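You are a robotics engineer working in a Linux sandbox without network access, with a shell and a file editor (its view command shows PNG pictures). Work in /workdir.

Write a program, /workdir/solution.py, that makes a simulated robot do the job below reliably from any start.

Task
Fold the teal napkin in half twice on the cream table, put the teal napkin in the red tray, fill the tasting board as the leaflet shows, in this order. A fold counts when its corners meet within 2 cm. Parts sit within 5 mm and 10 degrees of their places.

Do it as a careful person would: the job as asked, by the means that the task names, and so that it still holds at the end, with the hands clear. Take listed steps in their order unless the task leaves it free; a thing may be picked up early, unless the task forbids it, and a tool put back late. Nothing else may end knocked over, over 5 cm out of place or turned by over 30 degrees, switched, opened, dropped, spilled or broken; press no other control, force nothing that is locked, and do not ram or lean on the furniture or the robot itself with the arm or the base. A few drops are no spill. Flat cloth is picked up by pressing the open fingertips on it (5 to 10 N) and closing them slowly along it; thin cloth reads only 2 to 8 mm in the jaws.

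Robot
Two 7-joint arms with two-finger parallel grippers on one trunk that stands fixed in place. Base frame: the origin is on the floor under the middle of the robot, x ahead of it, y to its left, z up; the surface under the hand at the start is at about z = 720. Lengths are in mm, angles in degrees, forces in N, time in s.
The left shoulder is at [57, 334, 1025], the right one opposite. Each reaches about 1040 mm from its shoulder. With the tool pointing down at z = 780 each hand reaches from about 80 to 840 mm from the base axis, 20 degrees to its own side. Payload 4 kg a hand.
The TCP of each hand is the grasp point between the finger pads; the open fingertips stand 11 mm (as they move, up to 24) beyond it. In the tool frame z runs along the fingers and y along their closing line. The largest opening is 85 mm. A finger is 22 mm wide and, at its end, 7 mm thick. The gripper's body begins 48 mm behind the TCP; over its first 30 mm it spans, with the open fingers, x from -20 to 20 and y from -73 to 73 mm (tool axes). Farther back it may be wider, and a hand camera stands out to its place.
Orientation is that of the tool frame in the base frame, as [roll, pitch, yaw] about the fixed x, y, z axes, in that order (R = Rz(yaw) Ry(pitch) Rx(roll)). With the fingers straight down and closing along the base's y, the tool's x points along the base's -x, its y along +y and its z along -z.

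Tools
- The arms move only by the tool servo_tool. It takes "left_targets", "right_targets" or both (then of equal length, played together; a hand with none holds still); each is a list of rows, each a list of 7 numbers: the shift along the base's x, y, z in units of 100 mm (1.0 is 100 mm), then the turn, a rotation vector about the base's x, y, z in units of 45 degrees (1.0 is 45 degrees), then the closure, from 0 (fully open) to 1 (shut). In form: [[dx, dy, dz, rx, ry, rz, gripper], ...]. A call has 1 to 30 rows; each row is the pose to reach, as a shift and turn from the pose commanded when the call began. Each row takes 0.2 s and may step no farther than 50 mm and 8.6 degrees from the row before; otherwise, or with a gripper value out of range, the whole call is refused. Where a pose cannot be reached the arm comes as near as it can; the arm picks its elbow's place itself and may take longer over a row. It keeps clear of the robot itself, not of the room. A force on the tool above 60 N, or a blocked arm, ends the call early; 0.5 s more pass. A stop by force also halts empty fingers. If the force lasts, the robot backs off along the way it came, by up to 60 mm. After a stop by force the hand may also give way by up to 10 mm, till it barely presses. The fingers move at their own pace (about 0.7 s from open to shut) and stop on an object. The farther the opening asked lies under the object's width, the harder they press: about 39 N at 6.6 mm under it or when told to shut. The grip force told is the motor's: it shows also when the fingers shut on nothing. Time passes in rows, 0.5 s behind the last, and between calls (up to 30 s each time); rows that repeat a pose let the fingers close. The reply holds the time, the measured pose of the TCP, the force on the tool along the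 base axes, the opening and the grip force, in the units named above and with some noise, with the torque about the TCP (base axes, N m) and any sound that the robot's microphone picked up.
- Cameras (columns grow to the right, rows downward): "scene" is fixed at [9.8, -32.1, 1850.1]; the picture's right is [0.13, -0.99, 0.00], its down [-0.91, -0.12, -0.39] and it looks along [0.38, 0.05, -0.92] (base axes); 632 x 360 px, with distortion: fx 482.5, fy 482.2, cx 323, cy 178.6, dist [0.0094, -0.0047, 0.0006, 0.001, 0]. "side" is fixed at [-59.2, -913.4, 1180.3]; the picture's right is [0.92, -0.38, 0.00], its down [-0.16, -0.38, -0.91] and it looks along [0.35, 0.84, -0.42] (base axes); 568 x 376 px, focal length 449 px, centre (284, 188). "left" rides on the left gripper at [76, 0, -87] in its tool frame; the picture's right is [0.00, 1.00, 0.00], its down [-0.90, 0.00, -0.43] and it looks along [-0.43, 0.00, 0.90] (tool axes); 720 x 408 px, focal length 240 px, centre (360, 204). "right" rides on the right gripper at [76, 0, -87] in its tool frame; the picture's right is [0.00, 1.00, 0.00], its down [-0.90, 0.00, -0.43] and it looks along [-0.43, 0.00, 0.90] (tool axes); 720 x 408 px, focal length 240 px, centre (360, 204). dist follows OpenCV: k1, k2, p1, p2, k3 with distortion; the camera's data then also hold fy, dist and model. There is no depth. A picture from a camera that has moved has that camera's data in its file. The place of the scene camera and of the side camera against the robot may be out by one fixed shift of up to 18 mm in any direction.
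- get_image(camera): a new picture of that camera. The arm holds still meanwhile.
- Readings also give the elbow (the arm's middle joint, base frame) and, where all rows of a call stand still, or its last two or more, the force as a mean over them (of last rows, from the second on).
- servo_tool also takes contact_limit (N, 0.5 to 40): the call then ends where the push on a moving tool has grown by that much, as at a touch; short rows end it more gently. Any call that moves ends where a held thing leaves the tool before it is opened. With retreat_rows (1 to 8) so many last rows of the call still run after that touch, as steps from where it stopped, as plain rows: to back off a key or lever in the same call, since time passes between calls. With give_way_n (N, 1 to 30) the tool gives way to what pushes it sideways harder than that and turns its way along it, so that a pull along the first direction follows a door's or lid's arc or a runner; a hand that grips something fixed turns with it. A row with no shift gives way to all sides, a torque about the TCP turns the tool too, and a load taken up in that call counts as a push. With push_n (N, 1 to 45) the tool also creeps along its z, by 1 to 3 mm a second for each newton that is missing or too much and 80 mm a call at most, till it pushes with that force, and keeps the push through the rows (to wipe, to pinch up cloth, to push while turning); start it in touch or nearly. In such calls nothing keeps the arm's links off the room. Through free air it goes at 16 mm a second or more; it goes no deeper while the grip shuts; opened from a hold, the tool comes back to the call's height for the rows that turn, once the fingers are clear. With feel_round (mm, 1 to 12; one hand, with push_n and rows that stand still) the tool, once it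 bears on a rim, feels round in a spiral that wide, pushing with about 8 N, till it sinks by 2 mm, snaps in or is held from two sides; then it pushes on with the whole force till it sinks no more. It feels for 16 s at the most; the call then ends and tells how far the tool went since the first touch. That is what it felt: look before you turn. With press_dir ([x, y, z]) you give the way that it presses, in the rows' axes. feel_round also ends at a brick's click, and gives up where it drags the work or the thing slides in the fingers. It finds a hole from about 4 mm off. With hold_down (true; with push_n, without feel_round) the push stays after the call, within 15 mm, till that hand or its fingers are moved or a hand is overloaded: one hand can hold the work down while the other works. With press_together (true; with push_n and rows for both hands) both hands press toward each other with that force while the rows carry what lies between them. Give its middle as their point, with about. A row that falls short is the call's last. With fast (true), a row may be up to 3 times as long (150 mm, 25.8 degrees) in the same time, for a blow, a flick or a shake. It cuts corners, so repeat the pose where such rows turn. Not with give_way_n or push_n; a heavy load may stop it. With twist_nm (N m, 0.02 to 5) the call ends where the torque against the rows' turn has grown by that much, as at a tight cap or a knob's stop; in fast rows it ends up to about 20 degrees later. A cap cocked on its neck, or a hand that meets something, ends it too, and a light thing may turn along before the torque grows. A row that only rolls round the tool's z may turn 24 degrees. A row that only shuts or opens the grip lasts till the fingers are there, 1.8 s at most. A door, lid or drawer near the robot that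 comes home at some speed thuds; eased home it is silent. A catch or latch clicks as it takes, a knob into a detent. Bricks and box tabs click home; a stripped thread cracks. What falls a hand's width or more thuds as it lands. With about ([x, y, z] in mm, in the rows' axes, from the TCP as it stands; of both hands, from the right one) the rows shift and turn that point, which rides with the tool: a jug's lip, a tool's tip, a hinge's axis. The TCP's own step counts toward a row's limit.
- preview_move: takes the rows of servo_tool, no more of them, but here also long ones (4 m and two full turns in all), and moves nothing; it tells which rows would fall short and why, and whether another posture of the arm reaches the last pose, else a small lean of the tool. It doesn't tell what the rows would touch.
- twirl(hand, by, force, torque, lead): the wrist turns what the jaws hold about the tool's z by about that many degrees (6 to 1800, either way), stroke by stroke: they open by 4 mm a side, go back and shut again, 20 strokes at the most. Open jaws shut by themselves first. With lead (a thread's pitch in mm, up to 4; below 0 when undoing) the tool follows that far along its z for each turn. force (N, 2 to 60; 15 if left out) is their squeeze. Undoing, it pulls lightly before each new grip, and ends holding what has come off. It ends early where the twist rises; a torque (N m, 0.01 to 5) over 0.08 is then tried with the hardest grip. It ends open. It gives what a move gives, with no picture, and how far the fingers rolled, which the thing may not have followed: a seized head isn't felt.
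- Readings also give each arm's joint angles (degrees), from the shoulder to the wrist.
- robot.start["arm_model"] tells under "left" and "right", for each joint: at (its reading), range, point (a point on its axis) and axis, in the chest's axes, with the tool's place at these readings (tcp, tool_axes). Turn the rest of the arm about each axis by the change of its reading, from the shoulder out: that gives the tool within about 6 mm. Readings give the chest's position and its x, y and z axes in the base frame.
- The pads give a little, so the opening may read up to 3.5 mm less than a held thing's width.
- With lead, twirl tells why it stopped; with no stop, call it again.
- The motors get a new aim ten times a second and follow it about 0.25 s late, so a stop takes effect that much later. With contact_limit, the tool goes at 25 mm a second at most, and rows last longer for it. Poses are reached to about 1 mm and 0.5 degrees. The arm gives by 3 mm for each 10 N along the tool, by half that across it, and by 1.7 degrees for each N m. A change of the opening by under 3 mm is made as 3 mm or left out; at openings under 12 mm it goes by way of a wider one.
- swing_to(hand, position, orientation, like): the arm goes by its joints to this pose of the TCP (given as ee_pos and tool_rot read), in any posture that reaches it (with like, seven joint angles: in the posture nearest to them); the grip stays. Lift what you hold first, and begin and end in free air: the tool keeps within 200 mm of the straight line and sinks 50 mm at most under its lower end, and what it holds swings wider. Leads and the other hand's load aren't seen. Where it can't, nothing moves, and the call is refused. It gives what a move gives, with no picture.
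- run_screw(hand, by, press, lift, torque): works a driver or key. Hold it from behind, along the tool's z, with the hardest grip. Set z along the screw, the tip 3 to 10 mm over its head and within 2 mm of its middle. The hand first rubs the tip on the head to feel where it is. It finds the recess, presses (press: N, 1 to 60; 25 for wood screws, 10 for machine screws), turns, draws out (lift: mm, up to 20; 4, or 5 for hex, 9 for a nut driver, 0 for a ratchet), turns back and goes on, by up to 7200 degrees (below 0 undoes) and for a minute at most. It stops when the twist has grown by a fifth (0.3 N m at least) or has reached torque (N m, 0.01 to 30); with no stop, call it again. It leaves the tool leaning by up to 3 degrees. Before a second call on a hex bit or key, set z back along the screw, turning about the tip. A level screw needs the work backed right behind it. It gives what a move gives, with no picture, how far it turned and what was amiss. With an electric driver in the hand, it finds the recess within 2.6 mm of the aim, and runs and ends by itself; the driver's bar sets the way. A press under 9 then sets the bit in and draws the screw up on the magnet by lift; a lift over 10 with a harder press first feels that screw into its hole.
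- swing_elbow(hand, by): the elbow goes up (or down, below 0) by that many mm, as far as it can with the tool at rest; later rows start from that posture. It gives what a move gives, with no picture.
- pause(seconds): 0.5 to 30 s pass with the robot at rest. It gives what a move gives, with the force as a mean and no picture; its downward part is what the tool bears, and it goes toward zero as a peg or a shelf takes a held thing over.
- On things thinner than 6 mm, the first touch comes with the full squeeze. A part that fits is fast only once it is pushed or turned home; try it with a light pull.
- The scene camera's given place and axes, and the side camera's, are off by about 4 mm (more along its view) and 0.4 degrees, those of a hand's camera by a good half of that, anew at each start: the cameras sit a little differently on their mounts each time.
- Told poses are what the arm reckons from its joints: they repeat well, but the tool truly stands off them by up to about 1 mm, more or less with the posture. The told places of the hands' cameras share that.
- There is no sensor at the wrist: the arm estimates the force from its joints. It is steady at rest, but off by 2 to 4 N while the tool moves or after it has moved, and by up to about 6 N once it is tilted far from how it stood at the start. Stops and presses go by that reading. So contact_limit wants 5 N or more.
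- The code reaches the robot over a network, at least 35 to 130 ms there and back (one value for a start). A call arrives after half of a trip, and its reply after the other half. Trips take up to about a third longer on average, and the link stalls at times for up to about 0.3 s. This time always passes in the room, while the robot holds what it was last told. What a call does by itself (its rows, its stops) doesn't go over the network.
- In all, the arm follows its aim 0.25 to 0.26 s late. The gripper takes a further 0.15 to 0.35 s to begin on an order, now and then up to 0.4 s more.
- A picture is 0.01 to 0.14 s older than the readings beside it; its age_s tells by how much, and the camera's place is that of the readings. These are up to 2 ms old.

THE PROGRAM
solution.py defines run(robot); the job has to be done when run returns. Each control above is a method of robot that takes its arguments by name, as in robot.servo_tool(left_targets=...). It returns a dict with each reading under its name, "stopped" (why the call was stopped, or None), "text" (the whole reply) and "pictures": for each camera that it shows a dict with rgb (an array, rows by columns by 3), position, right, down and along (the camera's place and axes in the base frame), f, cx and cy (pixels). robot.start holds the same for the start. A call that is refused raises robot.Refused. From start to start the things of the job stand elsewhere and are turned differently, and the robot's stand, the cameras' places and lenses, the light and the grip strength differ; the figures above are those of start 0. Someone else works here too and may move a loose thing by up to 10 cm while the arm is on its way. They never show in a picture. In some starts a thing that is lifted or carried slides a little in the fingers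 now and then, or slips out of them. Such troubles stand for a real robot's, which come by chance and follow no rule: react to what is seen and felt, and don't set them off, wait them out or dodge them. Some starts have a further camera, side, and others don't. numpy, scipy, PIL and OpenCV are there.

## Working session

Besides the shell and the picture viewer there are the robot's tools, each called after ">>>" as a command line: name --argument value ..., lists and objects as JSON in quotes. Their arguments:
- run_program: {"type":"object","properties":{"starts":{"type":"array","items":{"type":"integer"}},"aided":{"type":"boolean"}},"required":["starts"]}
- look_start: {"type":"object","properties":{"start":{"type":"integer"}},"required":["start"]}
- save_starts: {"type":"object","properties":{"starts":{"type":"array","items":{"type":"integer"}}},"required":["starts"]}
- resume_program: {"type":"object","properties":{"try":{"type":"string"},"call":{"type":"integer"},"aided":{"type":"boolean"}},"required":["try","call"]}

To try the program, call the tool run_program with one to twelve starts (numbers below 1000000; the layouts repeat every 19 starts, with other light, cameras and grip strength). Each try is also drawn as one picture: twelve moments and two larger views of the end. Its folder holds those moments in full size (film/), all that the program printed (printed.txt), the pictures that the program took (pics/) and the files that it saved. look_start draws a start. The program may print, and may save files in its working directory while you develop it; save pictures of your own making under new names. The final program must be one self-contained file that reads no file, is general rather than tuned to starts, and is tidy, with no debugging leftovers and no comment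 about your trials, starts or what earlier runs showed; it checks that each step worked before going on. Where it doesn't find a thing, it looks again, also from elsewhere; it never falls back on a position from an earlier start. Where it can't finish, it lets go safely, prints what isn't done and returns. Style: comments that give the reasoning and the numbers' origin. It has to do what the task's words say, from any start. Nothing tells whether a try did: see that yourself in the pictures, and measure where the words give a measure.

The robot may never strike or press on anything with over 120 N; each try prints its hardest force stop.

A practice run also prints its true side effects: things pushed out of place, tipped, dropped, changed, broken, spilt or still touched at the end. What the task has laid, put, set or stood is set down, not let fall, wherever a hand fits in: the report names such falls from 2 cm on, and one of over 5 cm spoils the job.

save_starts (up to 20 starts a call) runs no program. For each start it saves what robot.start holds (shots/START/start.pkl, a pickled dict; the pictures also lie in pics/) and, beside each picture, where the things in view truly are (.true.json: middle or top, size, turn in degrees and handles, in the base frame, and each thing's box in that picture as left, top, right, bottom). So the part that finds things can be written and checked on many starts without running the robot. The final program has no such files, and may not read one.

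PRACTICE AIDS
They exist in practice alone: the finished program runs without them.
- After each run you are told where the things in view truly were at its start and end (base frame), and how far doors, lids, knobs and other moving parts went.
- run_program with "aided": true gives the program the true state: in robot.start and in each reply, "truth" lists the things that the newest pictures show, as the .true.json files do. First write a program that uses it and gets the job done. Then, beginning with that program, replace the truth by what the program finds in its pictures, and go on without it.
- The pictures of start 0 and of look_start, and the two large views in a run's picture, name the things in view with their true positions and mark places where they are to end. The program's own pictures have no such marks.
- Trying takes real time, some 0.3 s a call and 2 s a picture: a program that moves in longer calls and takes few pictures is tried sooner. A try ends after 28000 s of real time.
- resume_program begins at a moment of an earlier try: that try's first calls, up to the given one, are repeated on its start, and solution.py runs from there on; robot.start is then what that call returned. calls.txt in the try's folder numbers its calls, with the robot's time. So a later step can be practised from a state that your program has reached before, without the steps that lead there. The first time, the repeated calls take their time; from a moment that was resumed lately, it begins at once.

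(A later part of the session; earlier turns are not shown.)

```bash
cd /workdir; cat src/a_motion.py src/b_room.py
```

```text
from collections import namedtuple
from functools import cached_property, partial

import cv2
import numpy as np
from scipy import ndimage, optimize
from scipy.spatial.transform import Rotation

HANDS = ("left", "right")
OTHER = {"left": "right", "right": "left"}
UP = np.array([0.0, 0.0, 1.0])
FULL_OPEN = 85.0
HAND_CAMERA = np.array([76.0, 0.0, -87.0])   # in the tool's axes


class GiveUp(Exception):
    """A step that cannot be finished; the message says why."""


class Setback(GiveUp):
    """A step that went wrong, but may work when it is tried afresh."""


# ---------------------------------------------------------------- geometry

def unit(v):
    v = np.asarray(v, float)
    return v / max(np.linalg.norm(v), 1e-9)


def norm(v):
    return float(np.linalg.norm(v))


def heading(degrees):
    return np.array([np.cos(np.radians(degrees)), np.sin(np.radians(degrees))])


def bearing(v):
    return float(np.degrees(np.arctan2(v[1], v[0])))


def perp(v):
    return np.array([-v[1], v[0]])


def wrap(angle, period=360.0):
    return (angle + period / 2) % period - period / 2


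def at(xy, z):
    return np.array([xy[0], xy[1], z], float)


def tip_reach(opening):
    """How far the fingertips stand beyond the TCP: 11 mm open, 24 mm shut, on the arc of a 57 mm link."""
    return np.sqrt(57.15 ** 2 - (opening / 2 - 5.5) ** 2) - 32.55


# ------------------------------------------------------------------ motion

class Pose:
    """A hand's aim: TCP, yaw about the vertical, lean and jaw opening.

    At yaw 0 the fingers point down and close along y, and the hand camera looks along +x. The yaw is not wrapped,
    since the last joint is not endless. `lean` is the level direction in which the fingers point, times the
    degrees by which they do so.
    """

    def __init__(self, p, yaw, lean=(0.0, 0.0), opening=FULL_OPEN):
        self.p, self.yaw, self.opening = np.array(p, float), float(yaw), float(opening)
        self.lean = np.array(lean, float)

    def but(self, **changes):
        return Pose(**{**vars(self), **changes})

    def shifted(self, by):
        return self.but(p=self.p + by)

    def turned(self, by):
        """Turned about the vertical, so that what the hand holds upright stays so."""
        return self.but(yaw=self.yaw + by, lean=norm(self.lean) * heading(bearing(self.lean) + by))

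    def towards(self, other, t):
        return Pose(**{k: v + t * (getattr(other, k) - v) for k, v in vars(self).items()})

    @property
    def axes(self):
        tilt = Rotation.from_rotvec([self.lean[1], -self.lean[0], 0.0], degrees=True)
        return (tilt * Rotation.from_euler("z", self.yaw, degrees=True)).as_matrix() @ np.diag([-1.0, 1.0, -1.0])


class Arms:
    """The robot's tools in terms of absolute poses."""

    SHOULDER = {"left": np.array([57.0, 334.0, 1025.0]), "right": np.array([57.0, -334.0, 1025.0])}
    UPPER_ARM, FOREARM, WRIST_BACK = 421.0, 314.0, 310.0   # from the arm model; the last runs from the wrist joint to the TCP
    WRIST_RANGE = (280.0, 715.0)   # shoulder to wrist joint: 260 mm folded up and 734 mm stretched, less margins

    def __init__(self, robot):
        self.robot, self.reply = robot, robot.start
        self.yaw, self.opening = {}, {}
        self.lens = {hand: np.zeros(3) for hand in HANDS}   # how far each camera sits off its told place, in its axes
        for hand in HANDS:
            self.unwrap_yaw(hand)
            self.opening[hand] = min(self.width(hand), FULL_OPEN) if self.squeeze(hand) < 10 else 0.0

    def width(self, hand):
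        return self.reply[hand + "_grip_width"]

    def squeeze(self, hand):
        return self.reply[hand + "_finger_force"]

    def force(self, hand):
        return np.array(self.reply.get(hand + "_mean force", self.reply[hand + "_wrist_force"]), float)

    def pose(self, hand):
        """The measured pose, with the opening that was last asked for."""
        axes = Rotation.from_euler("xyz", self.reply[hand + "_tool_rot"], degrees=True).as_matrix()
        lean = unit(axes[:2, 2]) * np.degrees(np.arccos(np.clip(-axes[2, 2], -1, 1)))
        turn = Pose(np.zeros(3), 0.0, lean).axes.T @ axes
        yaw = self.yaw[hand] + wrap(-bearing(turn[:2, 0]) - self.yaw[hand])
        return Pose(self.reply[hand + "_ee_pos"], yaw, lean, self.opening[hand])

    def overreach(self, hand, pose):
        """The vector by which the wrist would have to lie beyond its range."""
        arm = pose.p - self.WRIST_BACK * pose.axes[:, 2] - self.SHOULDER[hand]
        return unit(arm) * (norm(arm) - np.clip(norm(arm), *self.WRIST_RANGE))

    def wrist_bend(self, hand, pose):
        """The angle between the forearm and the tool when the elbow is up."""
        arm = pose.p - self.WRIST_BACK * pose.axes[:, 2] - self.SHOULDER[hand]
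        way, length = unit(arm), np.clip(norm(arm), *self.WRIST_RANGE)
        along = (length ** 2 + self.FOREARM ** 2 - self.UPPER_ARM ** 2) / (2 * length * self.FOREARM)
        forearm = along * way + np.sqrt(1 - along ** 2) * unit(way * way[2] - UP)
        return float(np.degrees(np.arccos(forearm @ pose.axes[:, 2])))

    def reaches(self, hand, pose):
        return not self.overreach(hand, pose).any() and self.wrist_bend(hand, pose) < 110   # that joint ends at 117

    def middle_yaw(self, hand, place):
        """The yaw at which the last joint is in the middle of its range: the camera then faces the shoulder."""
        return bearing(place[:2] - self.SHOULDER[hand][:2]) + (180.0 if hand == "left" else -180.0)

    def unwrap_yaw(self, hand):
        joint = self.reply[hand + "_joint angles"][6]
        middle = self.middle_yaw(hand, np.array(self.reply[hand + "_ee_pos"]))
        self.yaw[hand] = middle - joint if hand == "left" else middle + joint

    def allowed_yaw(self, hand, place, yaw, period=360.0, near=None):
        """Of the yaws that equal `yaw` up to `period`, the one nearest to `near` that the last joint has room for."""
        middle = self.middle_yaw(hand, place)
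        near = self.yaw[hand] if near is None else near
        options = middle + wrap(yaw - middle, period) + period * np.arange(-180 // period - 1, 180 // period + 2)
        return float(min(options, key=lambda y: abs(y - near) + 100 * max(abs(y - middle) - 160, 0)))

    def call(self, tool, **arguments):
        try:
            self.reply = getattr(self.robot, tool)(**arguments)
        except self.robot.Refused as why:
            raise Setback(f"the robot refused a move: {why}") from None
        return self.reply

    def picture(self, hand):
        return View(self.robot.get_image(camera=hand)["pictures"][hand], self.width(hand), self.lens[hand])

    def play(self, rows, **options):
        """Plays one pose per row for each hand in `rows`; returns why it was stopped, or None."""
        base = {hand: self.pose(hand) for hand in rows}
        count = len(next(iter(rows.values())))
        first = 0
        while first < count:
            # A call takes 30 rows, and its turns must stay under half a revolution to be unambiguous.
            last = first + 1
            while last < min(first + 30, count) and all(abs(rows[h][last].yaw - base[h].yaw) < 150 for h in rows):
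                last += 1
            targets = {}
            for hand, poses in rows.items():
                targets[hand + "_targets"] = [self._row(base[hand], pose) for pose in poses[first:last]]
                base[hand] = poses[last - 1]
                self.yaw[hand], self.opening[hand] = base[hand].yaw, base[hand].opening
            stopped = self.call("servo_tool", **targets, **options)["stopped"]
            if stopped:
                return stopped
            if not options and any(norm(self.pose(hand).p - base[hand].p) > 12 for hand in rows):
                return "the arm fell short of its aim"
            first = last
        return None

    @staticmethod
    def _row(base, pose):
        turn = Rotation.from_matrix(pose.axes @ base.axes.T).as_rotvec(degrees=True)
        closure = np.clip(1 - pose.opening / FULL_OPEN, 0, 1)
        return [float(v) for v in (*(pose.p - base.p) / 100, *turn / 45, closure)]

    def move(self, ways, step=40.0, rest=0, **options):
        """Moves each hand in `ways` through its poses in straight lines, `step` mm a row, then rests some rows."""
        ways = {hand: way if isinstance(way, list) else [way] for hand, way in ways.items()}
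        now = {hand: self.pose(hand) for hand in ways}
        rows = {hand: [] for hand in ways}
        for goals in zip(*ways.values()):
            goals = dict(zip(ways, goals))
            count = 1
            for hand, goal in goals.items():
                turn = np.hypot(goal.yaw - now[hand].yaw, norm(goal.lean - now[hand].lean))
                count = max(count, int(np.ceil(norm(goal.p - now[hand].p) / step)), int(np.ceil(turn / 7.5)))
            for hand, goal in goals.items():
                rows[hand] += [now[hand].towards(goal, (i + 1) / count) for i in range(count)]
            now = goals
        return self.play({hand: poses + poses[-1:] * rest for hand, poses in rows.items()}, **options)


# ------------------------------------------------------------------ vision

# Each colour's middle and spread in `tint`, as red less green, blue less green, and green.
COLOURS = {
    "table": ((0.0, -0.02, -0.1), (0.05, 0.07, 0.6)),
    "white": ((-0.04, 0.17, -0.1), (0.06, 0.1, 0.5)),
    "wood": ((0.26, -0.24, -0.6), (0.14, 0.15, 0.9)),
    "red": ((0.9, 0.07, -0.9), (0.33, 0.25, 0.9)),
    "vanilla": ((0.0, -0.06, 0.0), (0.05, 0.09, 0.4)),
    "strawberry": ((0.3, 0.19, -0.25), (0.17, 0.1, 0.5)),
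    "chocolate": ((0.24, -0.03, -1.05), (0.15, 0.1, 0.5)),
    "number": ((0.45, -0.65, -0.4), (0.22, 0.35, 0.6)),
    "wafer": ((0.2, -0.4, -0.5), (0.15, 0.22, 1.0)),
    "spoon": ((-0.8, 0.12, -0.3), (0.45, 0.3, 0.9)),
}


class View:
    """A picture with its camera: goes between pixels and places in the base frame."""

    def __init__(self, picture, opening=None, shift=(0.0, 0.0, 0.0)):
        self.rgb, self.opening, self.shades = np.asarray(picture["rgb"], np.uint8), opening, {}
        self.axes = np.array([picture["right"], picture["down"], picture["along"]], float)
        self.position = np.array(picture["position"], float) + shift @ self.axes
        self.matrix = np.array([[picture["f"], 0, picture["cx"]],
                                [0, picture.get("fy", picture["f"]), picture["cy"]], [0, 0, 1]], float)
        # cx and cy count from the picture's corner, array indices from the middle of the first pixel.
        self.matrix[:2, 2] -= 0.5
        self.dist = np.array(picture.get("dist", np.zeros(5)), float)

    def pixels(self, points):
        local = (np.asarray(points, float) - self.position) @ self.axes.T
        depth = np.maximum(local[..., 2], 1e-3)
        x, y = np.clip(local[..., 0] / depth, -3, 3), np.clip(local[..., 1] / depth, -3, 3)
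        k1, k2, p1, p2, k3 = self.dist
        r2 = x * x + y * y
        radial = 1 + r2 * (k1 + r2 * (k2 + r2 * k3))
        x, y = x * radial + 2 * p1 * x * y + p2 * (r2 + 2 * x * x), y * radial + p1 * (r2 + 2 * y * y) + 2 * p2 * x * y
        return np.stack([self.matrix[0, 2] + self.matrix[0, 0] * x, self.matrix[1, 2] + self.matrix[1, 1] * y], -1)

    def rays(self, pixels):
        pixels = np.asarray(pixels, float)
        flat = cv2.undistortPoints(pixels.reshape(-1, 1, 2), self.matrix, self.dist).reshape(pixels.shape)
        return np.concatenate([flat, np.ones_like(flat[..., :1])], -1) @ self.axes

    def on_plane(self, pixels, z):
        """The x and y at which the pixels' rays meet the level plane at height z."""
        rays = self.rays(pixels)
        return self.position[:2] + rays[..., :2] * ((z - self.position[2]) / np.minimum(rays[..., 2:], -1e-3))

    def sample(self, points, image=None):
        """The picture (or an image of its size) at an array of places; 0 outside it."""
        where = self.pixels(points).astype(np.float32)
        return cv2.remap(self.rgb if image is None else image, where[..., 0], where[..., 1], cv2.INTER_LINEAR)

    @cached_property
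    def clear(self):
        """1 where the picture shows the room, 0 where a hand camera sees its own fingers."""
        rows, columns = np.indices(self.rgb.shape[:2])
        if self.opening is None:
            return np.ones(rows.shape, np.float32)
        # The fingertips are 120 mm from the lens, so 2 px to the mm; their links slope away down the picture.
        aside = np.abs(columns - self.matrix[0, 2]) - self.opening
        tips = 222 + 15 * (self.opening / FULL_OPEN) ** 3
        fingers = (aside > -10) & (rows > tips + 0.5 * np.maximum(aside - 45, 0))
        return (~fingers & (rows < 365)).astype(np.float32)

    @cached_property
    def logs(self):
        """Log of red, green and blue: differences of these do not change with the brightness."""
        return np.log(cv2.GaussianBlur(self.rgb.astype(np.float32), (0, 0), 0.7) + 8)

    @cached_property
    def tint(self):
        """`logs` less those of the table, which takes out the light's and the camera's colour cast."""
        logs = self.logs[::6, ::6]
        places = self.on_plane(6.0 * np.moveaxis(np.indices(logs.shape[:2])[::-1], 0, -1), TABLE)
        red, blue = logs[..., 0] - logs[..., 1], logs[..., 2] - logs[..., 1]
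        cream = (self.clear[::6, ::6] > 0) & (logs[..., 1] > np.log(70)) & (np.abs(red - 0.08) < 0.2) & (blue > -0.55)
        cream &= (np.abs(places[..., 0] - 540) < 270) & (np.abs(places[..., 1]) < 550)
        return self.logs - (np.median(logs[cream], axis=0) if cream.sum() > 30 else np.float32([5.25, 5.2, 5.0]))

    @cached_property
    def teal(self):
        """About 0.85 on teal things and 0.25 in their sheen; 0.1 on grey ones, 0 on the table."""
        return self.tint @ np.array([-1, 0.5, 0.5], np.float32)

    def shade(self, name):
        """How well, from 0 to 1, each pixel fits a colour, an "edge" or a small "dark" spot, or does "not"."""
        if name not in self.shades:
            green = self.tint[..., 1]
            if name.startswith("not "):
                fit = 1 - self.shade(name[4:])
            elif name == "dark":
                disc = cv2.getStructuringElement(cv2.MORPH_ELLIPSE, (25, 25))
                fit = cv2.morphologyEx(green, cv2.MORPH_BLACKHAT, disc) / 0.5 - 0.2
            elif name == "edge":
                smooth = cv2.GaussianBlur(self.tint, (0, 0), 1.0)
                fit = cv2.morphologyEx(smooth, cv2.MORPH_GRADIENT, np.ones((3, 3))).max(-1) / 0.09 - 0.35
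            else:
                middle, spread = np.float32(COLOURS[name])
                colour = np.stack([self.tint[..., 0] - green, self.tint[..., 2] - green, green], -1)
                fit = 2 - np.sum(((colour - middle) / spread) ** 2, axis=-1)
            self.shades[name] = np.clip(fit, 0, 1) * self.clear
        return self.shades[name]

    def hole(self, mouth, radius, within=6.0):
        """Where the dark hole lies that is expected at the place `mouth`; None if there is none."""
        steps = np.arange(-within - radius - 3, within + radius + 3.1, 0.2)
        patch = mouth + np.stack(np.meshgrid(steps, steps, [0.0], indexing="ij"), -1)[:, :, 0]
        light, clear = self.sample(patch, self.logs[..., 0]), self.sample(patch, self.clear)
        reach = round((radius + 2.5) / 0.2)
        distance = 0.2 * np.hypot(*np.mgrid[-reach:reach + 1, -reach:reach + 1])
        inside, around = distance < radius, (distance >= radius) & (distance < radius + 2.5)
        # One side of a hole's wall is lit. Cutting off the deepest black keeps the other side from pulling the fit over.
        light = np.maximum(light, np.percentile(light, 60) - 0.6)
        contrast = cv2.matchTemplate(light, np.float32(around / around.sum() - inside / inside.sum()), cv2.TM_CCORR)
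        contrast[cv2.matchTemplate(clear, np.float32(inside / inside.sum()), cv2.TM_CCORR) < 0.99] = 0
        best = np.unravel_index(np.argmax(contrast), contrast.shape)
        found = patch[best[0] + reach, best[1] + reach]
        dbg.contrast = contrast.max()  #D
        return found if contrast.max() > 0.15 and norm(found - mouth) < within else None

    def peg_end(self, foot, radius):
        """Where a held peg ends that is expected to end at the place `foot`, before bare table; None if nowhere."""
        # Cast on the level of its end, the peg is a band that runs away from the camera.
        towards, steps = unit((self.position - foot)[:2]), np.arange(-18, 18, 0.2)
        patch = foot[:2] + steps[:, None, None] * towards + steps[None, :, None] * perp(towards)
        tint = self.sample(np.dstack([patch, np.full(patch.shape[:2], foot[2])]), self.tint)
        hue = tint[..., ::2] - tint[..., 1:2]
        band = (np.linalg.norm(hue - np.median(hue, axis=(0, 1)), axis=-1) > 0.15) & (np.abs(steps) < 9)
        last = np.argmax(0.2 * band.sum(1) < 2.6)
        if last < 10:
            return None
        end = band[max(last - 35, 0):last].sum(0)
        dbg.band = 0.2 * end.sum() / 35  #D
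        return at(foot[:2] + (steps[last] - radius) * towards + (end @ steps) / end.sum() * perp(towards), foot[2])

    def covered_by(self, box, slanted=False):
        """The pixels that a box takes up; a slanted one is a wedge that rises along its first axis."""
        foot = box.corners()
        points = [at(p, TABLE) for p in foot] + [at(p, TABLE + box.height) for p in (foot[1:3] if slanted else foot)]
        points = np.array([a + t * (b - a) for a in points for b in points for t in np.linspace(0, 0.5, 6)])
        points = points[(points - self.position) @ self.axes[2] > 20]
        mask = np.zeros(self.rgb.shape[:2], np.uint8)
        if len(points) > 2:
            cv2.fillConvexPoly(mask, cv2.convexHull(self.pixels(points).astype(np.int32)), 1)
        return mask > 0


# -------------------------------------------------------------------- room

TABLE = 720.0        # height of the table top
TIP = 24.0           # fingertips beyond the TCP at openings under 40 mm
FLAVOURS = ("vanilla", "strawberry", "chocolate")   # the leaflet's order, from left to right


class Box:
    """An upright prism on the table: a turned rectangle, its outline grown by `radius`, `height` mm tall."""

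    def __init__(self, centre, yaw, size, height, radius=0.0):
        self.centre, self.yaw, self.size = np.array(centre[:2], float), float(yaw), np.array(size, float)
        self.height, self.radius = height, radius

    @property
    def axes(self):
        return np.array([heading(self.yaw), heading(self.yaw + 90)])

    def place(self, local):
        return self.centre + np.asarray(local, float) @ self.axes

    def local(self, xy):
        return (np.asarray(xy, float)[..., :2] - self.centre) @ self.axes.T

    def corners(self):
        return self.place(np.array([[-1, -1], [1, -1], [1, 1], [-1, 1]]) * self.size / 2)

    def distance(self, points):
        """From places (x, y) to the footprint, below 0 inside it; from places (x, y, z) to the solid."""
        points = np.asarray(points, float)
        over = np.abs(self.local(points)) - self.size / 2
        flat = np.linalg.norm(np.maximum(over, 0), axis=-1) + np.minimum(over.max(-1), 0) - self.radius
        if points.shape[-1] == 2:
            return flat
        above = points[..., 2] - TABLE - self.height
        return np.where(above > 0, np.hypot(np.maximum(flat, 0), above), np.maximum(flat, above))


def hand_balls(pose):
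    """Balls (centres, radii) that enclose a hand, with its camera and wrist."""
    half, reach = pose.opening / 2, tip_reach(pose.opening)
    balls = [(0, 0, z, 48) for z in (-100, -150, -200, -250, -310)]
    balls += [(76, 0, -87, 27), (55, 25, -195, 36), (55, -25, -195, 36), (-55, 0, -140, 25)]
    for side in (1, -1):
        balls += [(x, side * (half + 3.5), reach - z, 5) for x in (-6, 6) for z in (5, 15, 25)]
        balls += [(0, side * (half + 12), reach - 45, 15), (0, side * (0.5 * half + 33), reach - 65, 17),
                  (0, side * (0.2 * half + 46), -68, 20)]
    balls = np.array(balls, float)
    return pose.p + balls[:, :3] @ pose.axes.T, balls[:, 3]


def hands_gap(one, other):
    (p, r), (q, s) = hand_balls(one), hand_balls(other)
    return float(np.min(np.linalg.norm(p[:, None] - q, axis=2) - r[:, None] - s))


class Room:
    """What is known to stand on the table."""

    def __init__(self):
        self.table = None
        self.things = {}            # name: Box
        self.slots = dict(SLOTS)    # the pegs that are still in the rack

    @property
    def near_edge(self):
        """The x of the table's edge on the robot's side."""
        return self.table.corners()[0, 0]

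    def solids(self, without=()):
        solids = []
        for name, box in self.things.items():
            if name == "leaflet":
                # It leans back, so it is taken as a flight of steps.
                for i in range(8):
                    step = Box(box.place([box.size[0] * i / 16, 0]), box.yaw, box.size * [1 - i / 8, 1], 0)
                    step.height = box.height * (i + 1) / 8
                    solids.append(step)
            elif name not in without:
                solids.append(box)
        return solids

    def gap(self, points, without=()):
        return np.min([np.full(np.shape(points)[:-1], 999.0)] + [box.distance(points) for box in self.solids(without)], axis=0)

    def hand_gap(self, pose, without=()):
        centres, radii = hand_balls(pose)
        wall = self.table.corners()[1, 0] - centres[:, 0]
        return float(np.min(np.minimum(self.gap(centres, without), wall) - radii))


class Job:
    """The arms, the room, and the moves that need both."""

    def __init__(self, arms, room):
        self.arms, self.room = arms, room
        self.loads = {}   # for a hand that carries a part: how far that hangs below the TCP, and its radius

    def leaning(self, hand, point, beyond, yaw, opening, level=False):
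        """The pose that has `point` on its axis, `beyond` mm past the TCP, and leans only as far as reach needs.

        With `level` it leans about the closing line alone, so that both fingertips stay equally high.
        """
        way = unit(self.arms.overreach(hand, Pose(point + beyond * UP, yaw))[:2])
        if level:
            way = heading(yaw) * np.sign(heading(yaw) @ way)
        for degrees in range(0, 46, 3):
            pose = Pose(point, yaw, way * degrees, opening)
            pose.p = point - beyond * pose.axes[:, 2]
            if self.arms.reaches(hand, pose):
                break
        return pose

    def fingertips_at(self, hand, point, yaw, opening, level=False):
        return self.leaning(hand, point, TIP, yaw, opening, level)

    def in_reach(self, hand, pose):
        """The pose, leaning about its fingertips if the arm could not reach it otherwise."""
        if self.arms.reaches(hand, pose):
            return pose
        return self.fingertips_at(hand, pose.p + TIP * pose.axes[:, 2], pose.yaw, pose.opening)

    def camera_over(self, hand, xy, height, yaw):
        """A pose whose camera is `height` above the table and has xy in the middle of what the fingers leave free."""
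        # The camera is 76 mm to the side of the TCP and 87 mm above it; that middle is 9 degrees off the tool's axis.
        return self.leaning(hand, at(xy + (76 - 0.15 * height) * heading(yaw), TABLE), height - 87, yaw, FULL_OPEN)

    def gap(self, hand, pose, without=()):
        """A pose's clearance from the room and, less a margin, from the other hand."""
        return min(self.room.hand_gap(pose, without), hands_gap(pose, self.arms.pose(OTHER[hand])) - 20)

    def route(self, hand, goal, without=()):
        """The way up, across and down to `goal`, high enough for the hand and for its load."""
        now, (below, load_radius) = self.arms.pose(hand), self.loads.get(hand, (0.0, 0.0))
        if hand in self.loads:
            goal = goal.but(opening=now.opening)
        start, end = now.but(p=at(now.p, 0), opening=goal.opening), goal.but(p=at(goal.p, 0))
        way = [start.towards(end, t) for t in np.linspace(0, 1, 25)]
        centres, radii = map(np.concatenate, zip(*map(hand_balls, way)))
        centres = np.concatenate([centres, [pose.p - below * UP for pose in way]])
        radii = np.concatenate([radii, np.full(len(way), load_radius)])
        height = max(now.p[2], goal.p[2])
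        while height < 1080 and np.min(self.room.gap(centres + height * UP, without) - radii) < 15:
            height += 10
        start, end = (pose.shifted(height * UP) for pose in (start, end))
        if hand not in self.loads:
            start, end = (pose if self.arms.wrist_bend(hand, pose) < 105 else pose.but(lean=(0, 0)) for pose in (start, end))
        return [pose.shifted(-self.arms.overreach(hand, pose)) for pose in (start, end)] + [goal]

    def travel(self, hand, goal, without=()):
        """Goes to `goal`; if the other hand is idle and near the way, that one is parked first."""
        start, end, goal = self.route(hand, goal, without)
        other = self.arms.pose(OTHER[hand])
        if OTHER[hand] not in self.loads and other.opening > 30 and other.p[2] > TABLE + 120:
            if min(hands_gap(pose, other) for pose in (start.towards(end, 0.5), end, goal)) < 70:
                self.park(OTHER[hand])
        self.go({hand: [start, end, goal]}, step=32 if hand in self.loads else 45)

    def go(self, ways, **options):
        stopped = self.arms.move(ways, **options)
        if stopped:
            raise Setback(stopped)

    @staticmethod
    def retry(action, recover, times=3):
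        for attempt in range(times):
            try:
                if attempt:
                    recover()
                return action()
            except Setback as why:
                dbg.log('SETBACK', why)  #D
                reason = str(why)
        raise GiveUp(reason)

    def lift(self, hand):
        """Takes a hand straight up, out of whatever it was at; unless it has a load, it opens a little first."""
        now = self.arms.pose(hand)
        if hand not in self.loads:
            now.opening = min(max(self.arms.width(hand) + 15, now.opening), FULL_OPEN)
            self.arms.move({hand: now}, rest=2)
        if now.p[2] < TABLE + 180:
            self.arms.move({hand: now.shifted(70 * UP)}, step=20)

    def straighten(self, hand):
        """Brings an arm that is in free air to its usual posture, with the elbow up."""
        side = 1 if hand == "left" else -1
        self.arms.call("swing_to", hand=hand, position=[340, side * 400 - 70, 1050], orientation=[180, 0, -90 * side],
                       like=[0, 20, -10, 90, 5, 70, 80])
        self.arms.unwrap_yaw(hand)

    def view(self, hand, xy, height, yaw):
        self.travel(hand, self.camera_over(hand, xy, height, yaw))
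        return self.arms.picture(hand)

    def park(self, hand):
        """Takes a hand up and to its own side, out of the other arm's way and of its camera's view."""
        side = 1 if hand == "left" else -1
        goal = Pose([340, side * 400 - 70, 1050], side * 90)
        if norm(self.arms.pose(hand).p - goal.p) > 20 and self.arms.move({hand: self.route(hand, goal)}, step=45):
            self.lift(hand)
            self.straighten(hand)
```

```bash
cd /workdir; cat src/c_find.py src/d_outline.py
```

```text
# ------------------------------------------------------------------ models
# A model lists groups of points, in the thing's own axes and from the table up, with the shade that each group shows.
# The sizes were measured in pictures of the parts.

BOARD_TOP, TASTER_TOP, RACK_TOP, RACK_FLOOR = 20.0, 59.0, 29.0, 7.0
WELLS = dict(zip(FLAVOURS, [(-8, 88), (-8, 8), (-8, -72)]))
HOLES = {(30, 108): "number", (30, 54): "spoon", (30, -26): "spoon", (30, -106): "spoon"}
Peg = namedtuple("Peg", "length thickness width end bore squeeze_to depth")
PEGS = {   # end and bore are the radii of its lower end and of its hole; a wafer is brittle, so it gets a light grip
    "number": Peg(88, 9, 28, 3.2, 5.0, 2.0, 14.0), "spoon": Peg(88, 3, 18, 0.0, 3.9, 0.0, 14.0),
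    "wafer": Peg(70, 10, 10, 3.2, 5.5, 7.0, 23.0)}
SLOTS = {y: kind for y, kind in zip(range(-120, 121, 40), ["number"] + 3 * ["spoon"] + 3 * ["wafer"])}
SHAPES = {   # footprint, height and rounding
    "table": ((610, 1290), 0, 0), "board": ((96, 245), BOARD_TOP, 0), "rack": ((50, 275), 95, 0),
    "leaflet": ((193, 420), 265, 0), "tray": ((210, 210), 20, 10), **{name: ((0, 0), 60, 25) for name in FLAVOURS},
}


def lattice(xs, ys, zs):
    return np.array([(x, y, z) for x in xs for y in ys for z in zs], float)


def rings(centres, radii, z, count=8):
    return np.array([at(np.add(centre, r * heading(360 * i / count + 20 * r)), z)
                     for centre in centres for r in radii for i in range(count)])


def frames(size, offsets, z, count=4):
    """Points along a rectangle's edges, moved outwards by each of the offsets."""
    (a, b), along = np.divide(size, 2), np.linspace(-0.8, 0.8, count)
    return np.concatenate([points for d in offsets
                           for points in (lattice((-a - d, a + d), b * along, [z]), lattice(a * along, (-b - d, b + d), [z]))])


def peg_points(kind, place, foot):
    """Points on a peg that stands at `place` with its foot at that height."""
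    across, heights = {"number": ((-11, 11), (62, 72, 85)), "spoon": ((-5, 0, 5), (66, 75, 84)),
                       "wafer": ((-2, 2), (42, 50, 58, 66))}[kind]
    return lattice([place[0]], np.add(place[1], across), np.add(foot, heights))


def model(name, slots=SLOTS):
    size = SHAPES[name][0]
    if name == "table":
        def near(insets):
            return lattice(np.subtract(insets, size[0] / 2), np.linspace(-600, 600, 21), [0])
        return [("edge", near((-1, 1))), ("not edge", near((5, 10, 25))), ("vanilla", near((3, 10, 25))),
                ("edge", frames(size, (-6, 0, 6), 0, 16)), ("not edge", frames(size, (-20,), 0, 12))]
    if name == "board":
        return [("wood", frames(size, (-1.5, -4, -12), BOARD_TOP)), ("not wood", frames(size, (2, 7, 16), BOARD_TOP))]
    if name == "tray":
        return [("red", frames((230, 230), (-1.5, -4, -12, -40), 20)), ("not red", frames((230, 230), (1.5, 4, 12), 20))]
    if name == "leaflet":
        def face(ys):
            return np.array([(193 * (t - 0.5), y, 265 * t) for t in np.linspace(0.02, 0.5, 10) for y in ys])
        return [("edge", face((-212, -208))), ("white", face((-204, -200))), ("not edge", face((-202,))),
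                ("edge", lattice((-98, -95), np.linspace(-200, 200, 20), [0]))]
    if name == "rack":
        pegs = [(kind, np.concatenate([peg_points(kind, (0, y), RACK_FLOOR) for y in slots if slots[y] == kind]))
                for kind in sorted(set(slots.values()))]
        rim = np.arange(-130, 131, 20)
        return pegs + [("white", lattice((-22, -14, 14, 22), rim, [RACK_TOP])), ("not white", lattice((-40,), rim, [0])),
                       ("not white", np.concatenate([rings([(0, y) for y in SLOTS], [1.5], RACK_TOP, 3)]))]
    return [("dark", rings([(0, 0)], (1.5, 3.5), TASTER_TOP, 4)), (name, rings([(0, 0)], (10, 14), TASTER_TOP - 5)),
            ("edge", rings([(0, 0)], (24,), 33, 16)), ("not edge", rings([(0, 0)], (12,), TASTER_TOP - 5))]


def rate(views, groups, centres, yaw):
    """How well a model fits the views at each of the centres: the geometric mean of its groups' fits."""
    if len(centres) > 20000:   # OpenCV samples fewer than 2^15 rows at a time
        return np.concatenate([rate(views, groups, part, yaw) for part in np.array_split(centres, 2)])
    rating = np.ones(len(centres))
    for shade, points in groups:
        turned = np.column_stack([Box((0, 0), yaw, (0, 0), 0).place(points[:, :2]), TABLE + points[:, 2]])
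        places = np.column_stack([centres, np.zeros(len(centres))])[:, None] + turned
        fit, seen = sum(view.sample(places, np.dstack([view.shade(shade), view.clear])).sum(1) for view in views).T
        rating *= fit / np.maximum(seen, 0.4 * len(points)) + 0.01   # a group that is mostly hidden proves little
    return rating ** (1 / len(groups))


def match(views, name, centre, reach, yaw=0.0, turn=0.0, slots=SLOTS, allowed=None):
    """The best placing of a thing within `reach` (along x and y) of a centre and `turn` of a yaw, and its rating."""
    groups, (size, height, radius) = model(name, slots), SHAPES[name]
    step, reach = (12.0 if name in ("board", "tray") else 4.0), np.ones(2) * reach
    swing = np.degrees(step / max(norm(size) / 2, 1))
    while True:
        xs, ys = (step * np.arange(-n, n + 1) for n in np.ceil(reach / step))
        centres = np.asarray(centre, float)[:2] + np.stack(np.meshgrid(xs, ys), -1).reshape(-1, 2)
        yaws = yaw + swing * np.arange(-np.ceil(turn / swing), np.ceil(turn / swing) + 1)
        ratings = np.array([rate(views, groups, centres, angle) for angle in yaws]) * (allowed(centres) if allowed else 1)
        i, j = np.unravel_index(np.argmax(ratings), ratings.shape)
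        centre, yaw = centres[j], yaws[i]
        if step < 0.6:
            return Box(centre, yaw, size, height, radius), float(ratings[i, j])
        reach, turn, step, swing = np.full(2, 1.3 * step), 1.3 * swing * (turn > 0), step / 3, swing / 3


class Scout:
    """Finds things with the hands' cameras and keeps the room up to date."""

    SURE = {"table": 0.5, "leaflet": 0.4, "board": 0.7, "tray": 0.7, "rack": 0.65, **dict.fromkeys(FLAVOURS, 0.5)}
    TURN = {"board": 20, "rack": 20, "tray": 45}

    def __init__(self, job):
        self.job, self.arms, self.room = job, job.arms, job.room

    def spot(self, name, views, centre, reach, turn=None):
        """Notes where a thing is if the views show it within reach of a centre; tells whether they do."""
        room = self.room

        def free(centres):   # the leaflet has pictures of tasters, and the rack has dark spots
            others = [room.things[other] for other in ("leaflet", "rack") if other in room.things]
            return np.all([box.distance(centres) > 12 for box in others] + [room.table.distance(centres) < -12], axis=0)

        box, rating = match(views, name, centre, reach, room.things[name].yaw if name in room.things else 0.0,
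                            self.TURN.get(name, 0) if turn is None else turn, room.slots, free if name in FLAVOURS else None)
        dbg.found(name, box, rating)  #D
        if rating > self.SURE[name]:
            room.things[name] = box
        return rating > self.SURE[name]

    def search(self, name, centre=None):
        """Looks for a thing round the place where it should be: from two sides, then from higher up and farther."""
        hand = "right" if name == "tray" else "left"
        centre = self.room.things[name].centre if centre is None else centre
        self.job.park(OTHER[hand])
        for height, yaw, aside, reach in ((340, 180, 50, 130), (450, 90, 120, 250), (450, 180, 140, 380)):
            yaw = yaw if hand == "left" else -yaw
            # The picture is wide but not tall, so the two views lie one behind the other.
            views = [self.job.view(hand, centre + side * aside * heading(yaw), height, yaw) for side in (1, -1)]
            if self.spot(name, views, centre, reach):
                return
        raise GiveUp(f"the {name} is not to be seen")

    def confirm(self, name, view):
        """Finds a thing more exactly in a close view, which also shows whether someone has moved it."""
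        box = self.room.things[name]
        if not self.spot(name, [view], box.centre, 8, min(self.TURN.get(name, 0), 2)):
            raise Setback(f"the {name} was not where it had been")
        return self.room.things[name]

    def survey(self):
        """Finds everything; gives the middle of the napkin. The first views are from above the tallest things."""
        arms, room, views = self.arms, self.room, {hand: [] for hand in HANDS}
        self.job.straighten("left")
        for left, right in ((330, -400), (130, -230)):
            self.job.go({"left": Pose([400, left, 1050], 90), "right": Pose([450, right, 1050], -90)}, step=45)
            for hand in HANDS:
                views[hand].append(arms.picture(hand))
        everywhere = views["left"] + views["right"]
        room.table, rating = match(everywhere, "table", (580, -75), 180)
        dbg.found("table", room.table, rating)  #D
        if rating < self.SURE["table"]:
            raise GiveUp("the table is not to be seen")
        for name, hand, local, reach in (("leaflet", "left", (190, 380), (50, 120)), ("board", "left", (-100, 300), (170, 250)),
                                         ("rack", "left", (40, 300), (130, 200)), ("tray", "right", (0, -300), (200, 250))):
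            if not self.spot(name, views[hand], room.table.place(local), reach):
                self.search(name, room.table.place(local))
        self.job.retry(lambda: self.calibrate("right", "tray", 400), lambda: self.search("tray"))
        self.job.retry(lambda: self.calibrate("left", "board", 215), lambda: self.search("board"))
        behind = room.things["board"].place((140, -20))
        close = [self.job.view("left", behind + [0, y], 400, 180) for y in (120, -120)]
        for name in FLAVOURS:
            if not self.spot(name, close, behind, (230, 380)):
                self.search(name, behind)
        return max((Outline(view, room) for view in everywhere + close), key=lambda outline: outline.area * (1 + outline.whole))

    def holes(self, view):
        """For each of the board's small holes that a view shows: its place on the board, and where it is seen."""
        board = self.room.things["board"]
        seen = [(local, view.hole(at(board.place(local), TABLE + BOARD_TOP), PEGS[kind].bore)) for local, kind in HOLES.items()]
        return [(local, place) for local, place in seen if place is not None]

    def calibrate(self, hand, name, height):
        """Finds how far a camera sits off its told place: that error turns with the hand, while a thing stays put."""
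        yaws = (25, 205) if hand == "left" else (-90, -270)
        seen = []
        for yaw in yaws:
            view = self.job.view(hand, self.room.things[name].centre, height, yaw)
            box = self.confirm(name, view)
            marks = self.holes(view) if name == "board" else [((0, 0), at(box.centre, TABLE + box.height))]
            seen += [(view, local, place) for local, place in marks]
        # The unknowns are the thing's shift and turn, and the camera's shift; a slight pull to 0 settles what is not seen.
        rows, errors = [0.05 * np.eye(6)], [np.zeros(6)]
        for view, local, place in seen:
            ray, arm = place - view.position, box.place(local) - box.centre
            moves = view.axes[:, :2] - np.outer(view.axes[:, 2], ray[:2] / ray[2])
            rows.append(np.column_stack([np.eye(2), perp(arm) / 100, -moves.T]))
            errors.append(place[:2] - box.place(local))
        fit = np.linalg.lstsq(np.concatenate(rows), np.concatenate(errors), rcond=None)[0]
        box.centre, box.yaw = box.centre + fit[:2], box.yaw + np.degrees(fit[2] / 100)
        self.arms.lens[hand] += fit[3:]
        dbg.log('lens', hand, fit[3:].round(1), len(seen), np.abs(np.concatenate(rows) @ fit - np.concatenate(errors))[6:].max().round(1)); dbg.found(name, box, 9)  #D


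# ------------------------------------------------------------------ napkin

SIDE = 310.0          # the napkin's edge
STAND = (150.0, 740.0)   # x and z of the front edge of the robot's own stand
PINCH_FORCE = 8.0     # within the 5 to 10 N that pick cloth up
PINCH_OPENING = 46.0  # flat cloth needs this much room between the fingers to buckle into a ridge
HEM_DEPTH = 15.0      # pinch this far in from a hem: half a finger's width and 4 mm
FREE_CORNER = (33.0, PINCH_OPENING)   # depth along the bisector and opening at which both fingertips stand on cloth
HEAP_CORNER = (18.0, 34.0)            # the same for a corner of the heap, where other layers begin close behind it
LAYER = 0.7           # what each thickness of cloth adds to the reading of the shut jaws


class Corner:
    """A convex corner of an outline: its legs' directions and straight lengths, and by how much its tip is missing."""

    def __init__(self, p, legs, lengths, blunt=0.0):
        self.p, self.legs, self.lengths, self.blunt = p, legs, lengths, blunt
        self.inward = unit(legs[0] + legs[1])
        self.angle = float(np.degrees(np.arccos(np.clip(legs[0] @ legs[1], -1, 1))))

    def misses(self, xy):
        """By how many degrees the better leg misses a place."""
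        way = unit(xy[:2] - self.p)
        return float(np.degrees(np.arccos(np.clip(max(leg @ way for leg in self.legs), -1, 1))))


class Outline:
    """The napkin as seen from above in one picture, taken as lying at height z."""

    def __init__(self, view, room, z=TABLE + 1):
        self.corners, self.points, self.area, self.whole = [], np.zeros((0, 2)), 0.0, False
        seen = view.clear > 0
        if "rack" in room.things:   # the spoons are teal too, and so are their pictures on the leaflet
            seen &= ~view.covered_by(room.things["rack"]) & ~view.covered_by(room.things["leaflet"], slanted=True)
        # Traced at three times the picture's size, the edge is good to a fraction of a pixel.
        teal = np.where(seen, view.teal - 0.15 * (view.logs[..., 1] < np.log(55)), 0)   # black is noisy
        large = cv2.resize(teal.astype(np.float32), None, fx=3, fy=3, interpolation=cv2.INTER_LINEAR)
        mask = cv2.morphologyEx((large > 0.24).astype(np.uint8), cv2.MORPH_OPEN, np.ones((5, 5)))
        mask = cv2.morphologyEx(mask, cv2.MORPH_CLOSE, np.ones((5, 5)))
        contour = max(cv2.findContours(mask, cv2.RETR_EXTERNAL, cv2.CHAIN_APPROX_NONE)[0], key=cv2.contourArea, default=None)
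        if contour is None or cv2.contourArea(contour) < 9 * 250:
            return
        pixels = (contour[:, 0] - 1) / 3
        places = ndimage.gaussian_filter1d(view.on_plane(pixels, z), 1.5, axis=0, mode="wrap")
        # At a spacing of 1 mm an index is a length.
        run = np.concatenate([[0], np.cumsum(np.linalg.norm(np.diff(places, axis=0), axis=1))])
        along = np.arange(0, min(run[-1], 4000))
        self.points = np.stack([np.interp(along, run, places[:, k]) for k in (0, 1)], 1)
        inside = ndimage.binary_erosion(seen, iterations=3)[tuple(np.round(pixels[:, ::-1]).astype(int).T)]
        self.real = np.interp(along, run, inside) > 0.99   # False where the view ends rather than the napkin
        moments = cv2.moments(self.points.astype(np.float32))
        self.area, self.whole = moments["m00"], bool(self.real.all())
        self.centre = np.array([moments["m10"], moments["m01"]]) / self.area
        self.corners = self._find_corners(20, 4)
        # Where a tip is curled up, the corner shows only in the longer straight hems that lead to it.
        for corner in self._find_corners(50, 18):
            near = [c for c in self.corners if norm(c.p - corner.p) < 30]
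            if corner.angle < 108 and min(corner.lengths) > 65 and all(c.angle > 105 for c in near):
                self.corners = [c for c in self.corners if c not in near] + [corner]

    def _find_corners(self, leg, skip):
        """The corners between legs of at least that length, which are taken to begin `skip` mm from the tip."""
        points, count, corners = self.points, len(self.points), []
        back, ahead = np.roll(points, leg, 0) - points, np.roll(points, -leg, 0) - points
        winding = np.sign(np.sum(points[:, 0] * np.roll(points[:, 1], -1) - points[:, 1] * np.roll(points[:, 0], -1)))
        cross = winding * (ahead[:, 0] * back[:, 1] - ahead[:, 1] * back[:, 0])
        angle = np.degrees(np.arctan2(cross, np.sum(ahead * back, 1))) % 360
        lowest = ndimage.minimum_filter1d(angle + 1e-6 * np.arange(count), leg + 1, mode="wrap")
        for i in np.flatnonzero((angle < 140) & (angle + 1e-6 * np.arange(count) <= lowest)):
            if not self.real[np.arange(i - leg, i + leg) % count].all():
                continue
            lines, lengths = [], []
            for way in (1, -1):
                run = points[(i + way * np.arange(min(330, count // 2))) % count]
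                length = leg
                while length + 5 < len(run) and self.line(run[skip:length + 5])[2] < 1.8 + length / 70:
                    length += 5
                lines.append(self.line(run[skip:min(length, skip + 41)]))
                lengths.append(norm(run[min(length, len(run) - 1)] - run[0]))
            (p, u, _), (q, v, _) = lines
            crossing = p + u * ((q - p) @ perp(v)) / (u @ perp(v)) if abs(u @ perp(v)) > 0.2 else points[i]
            place = crossing if norm(crossing - points[i]) < skip + 4 else points[i]
            corners.append(Corner(place, (u, v), lengths, float(np.linalg.norm(points - place, axis=1).min())))
        return corners

    @staticmethod
    def line(run):
        """Middle, direction and largest deviation of the line through a run of points."""
        middle = run.mean(0)
        way = np.linalg.svd(run - middle, full_matrices=False)[2][0]
        way = way * np.sign(way @ (run[-1] - run[0]))
        return middle, way, float(np.abs((run - middle) @ perp(way)).max())

    def corner_near(self, xy, within):
        near = [c for c in self.corners if norm(c.p - xy) < within]
        return min(near, key=lambda c: norm(c.p - xy) + 0.2 * abs(c.angle - 90), default=None)

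    def corner_like(self, corner, within):
        """The corner that another view showed, even if the cloth has been drawn or turned a little since."""
        near = [c for c in self.corners if norm(c.p - corner.p) < (within if c.inward @ corner.inward > 0.75 else 25)]
        return min(near, key=lambda c: norm(c.p - corner.p) + 0.5 * abs(c.angle - corner.angle) - 0.3 * min(*c.lengths, 50), default=None)

    def rectangle(self):
        """The smallest rectangle round the outline."""
        centre, size, yaw = cv2.minAreaRect(self.points.astype(np.float32))
        return Box(centre, yaw, size, 0)

    def square(self, yaw):
        """If the napkin lies flat, its corners: near right, far right, far left, near left as seen along `yaw`."""
        box = self.rectangle()
        box = Box(box.centre, yaw + wrap(box.yaw - yaw, 90), (SIDE, SIDE), 0)
        corners = [self.corner_near(p, 32) for p in box.corners()]
        if None in corners or not self.whole or self.area < 0.87 * SIDE ** 2:
            return None
        sides = [norm(a.p - b.p) for a, b in zip(corners, corners[1:] + corners[:1])]
        return corners if min(sides) > SIDE - 30 and max(c.angle for c in corners) < 108 else None

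    def edge_towards(self, inside, way):
        """Where the ray from a place inside the outline leaves it."""
        offsets = self.points - inside
        on_ray = offsets[(np.abs(offsets @ perp(way)) < 6) & (offsets @ way > 0)]
        return inside + way * np.median(on_ray @ way)
```

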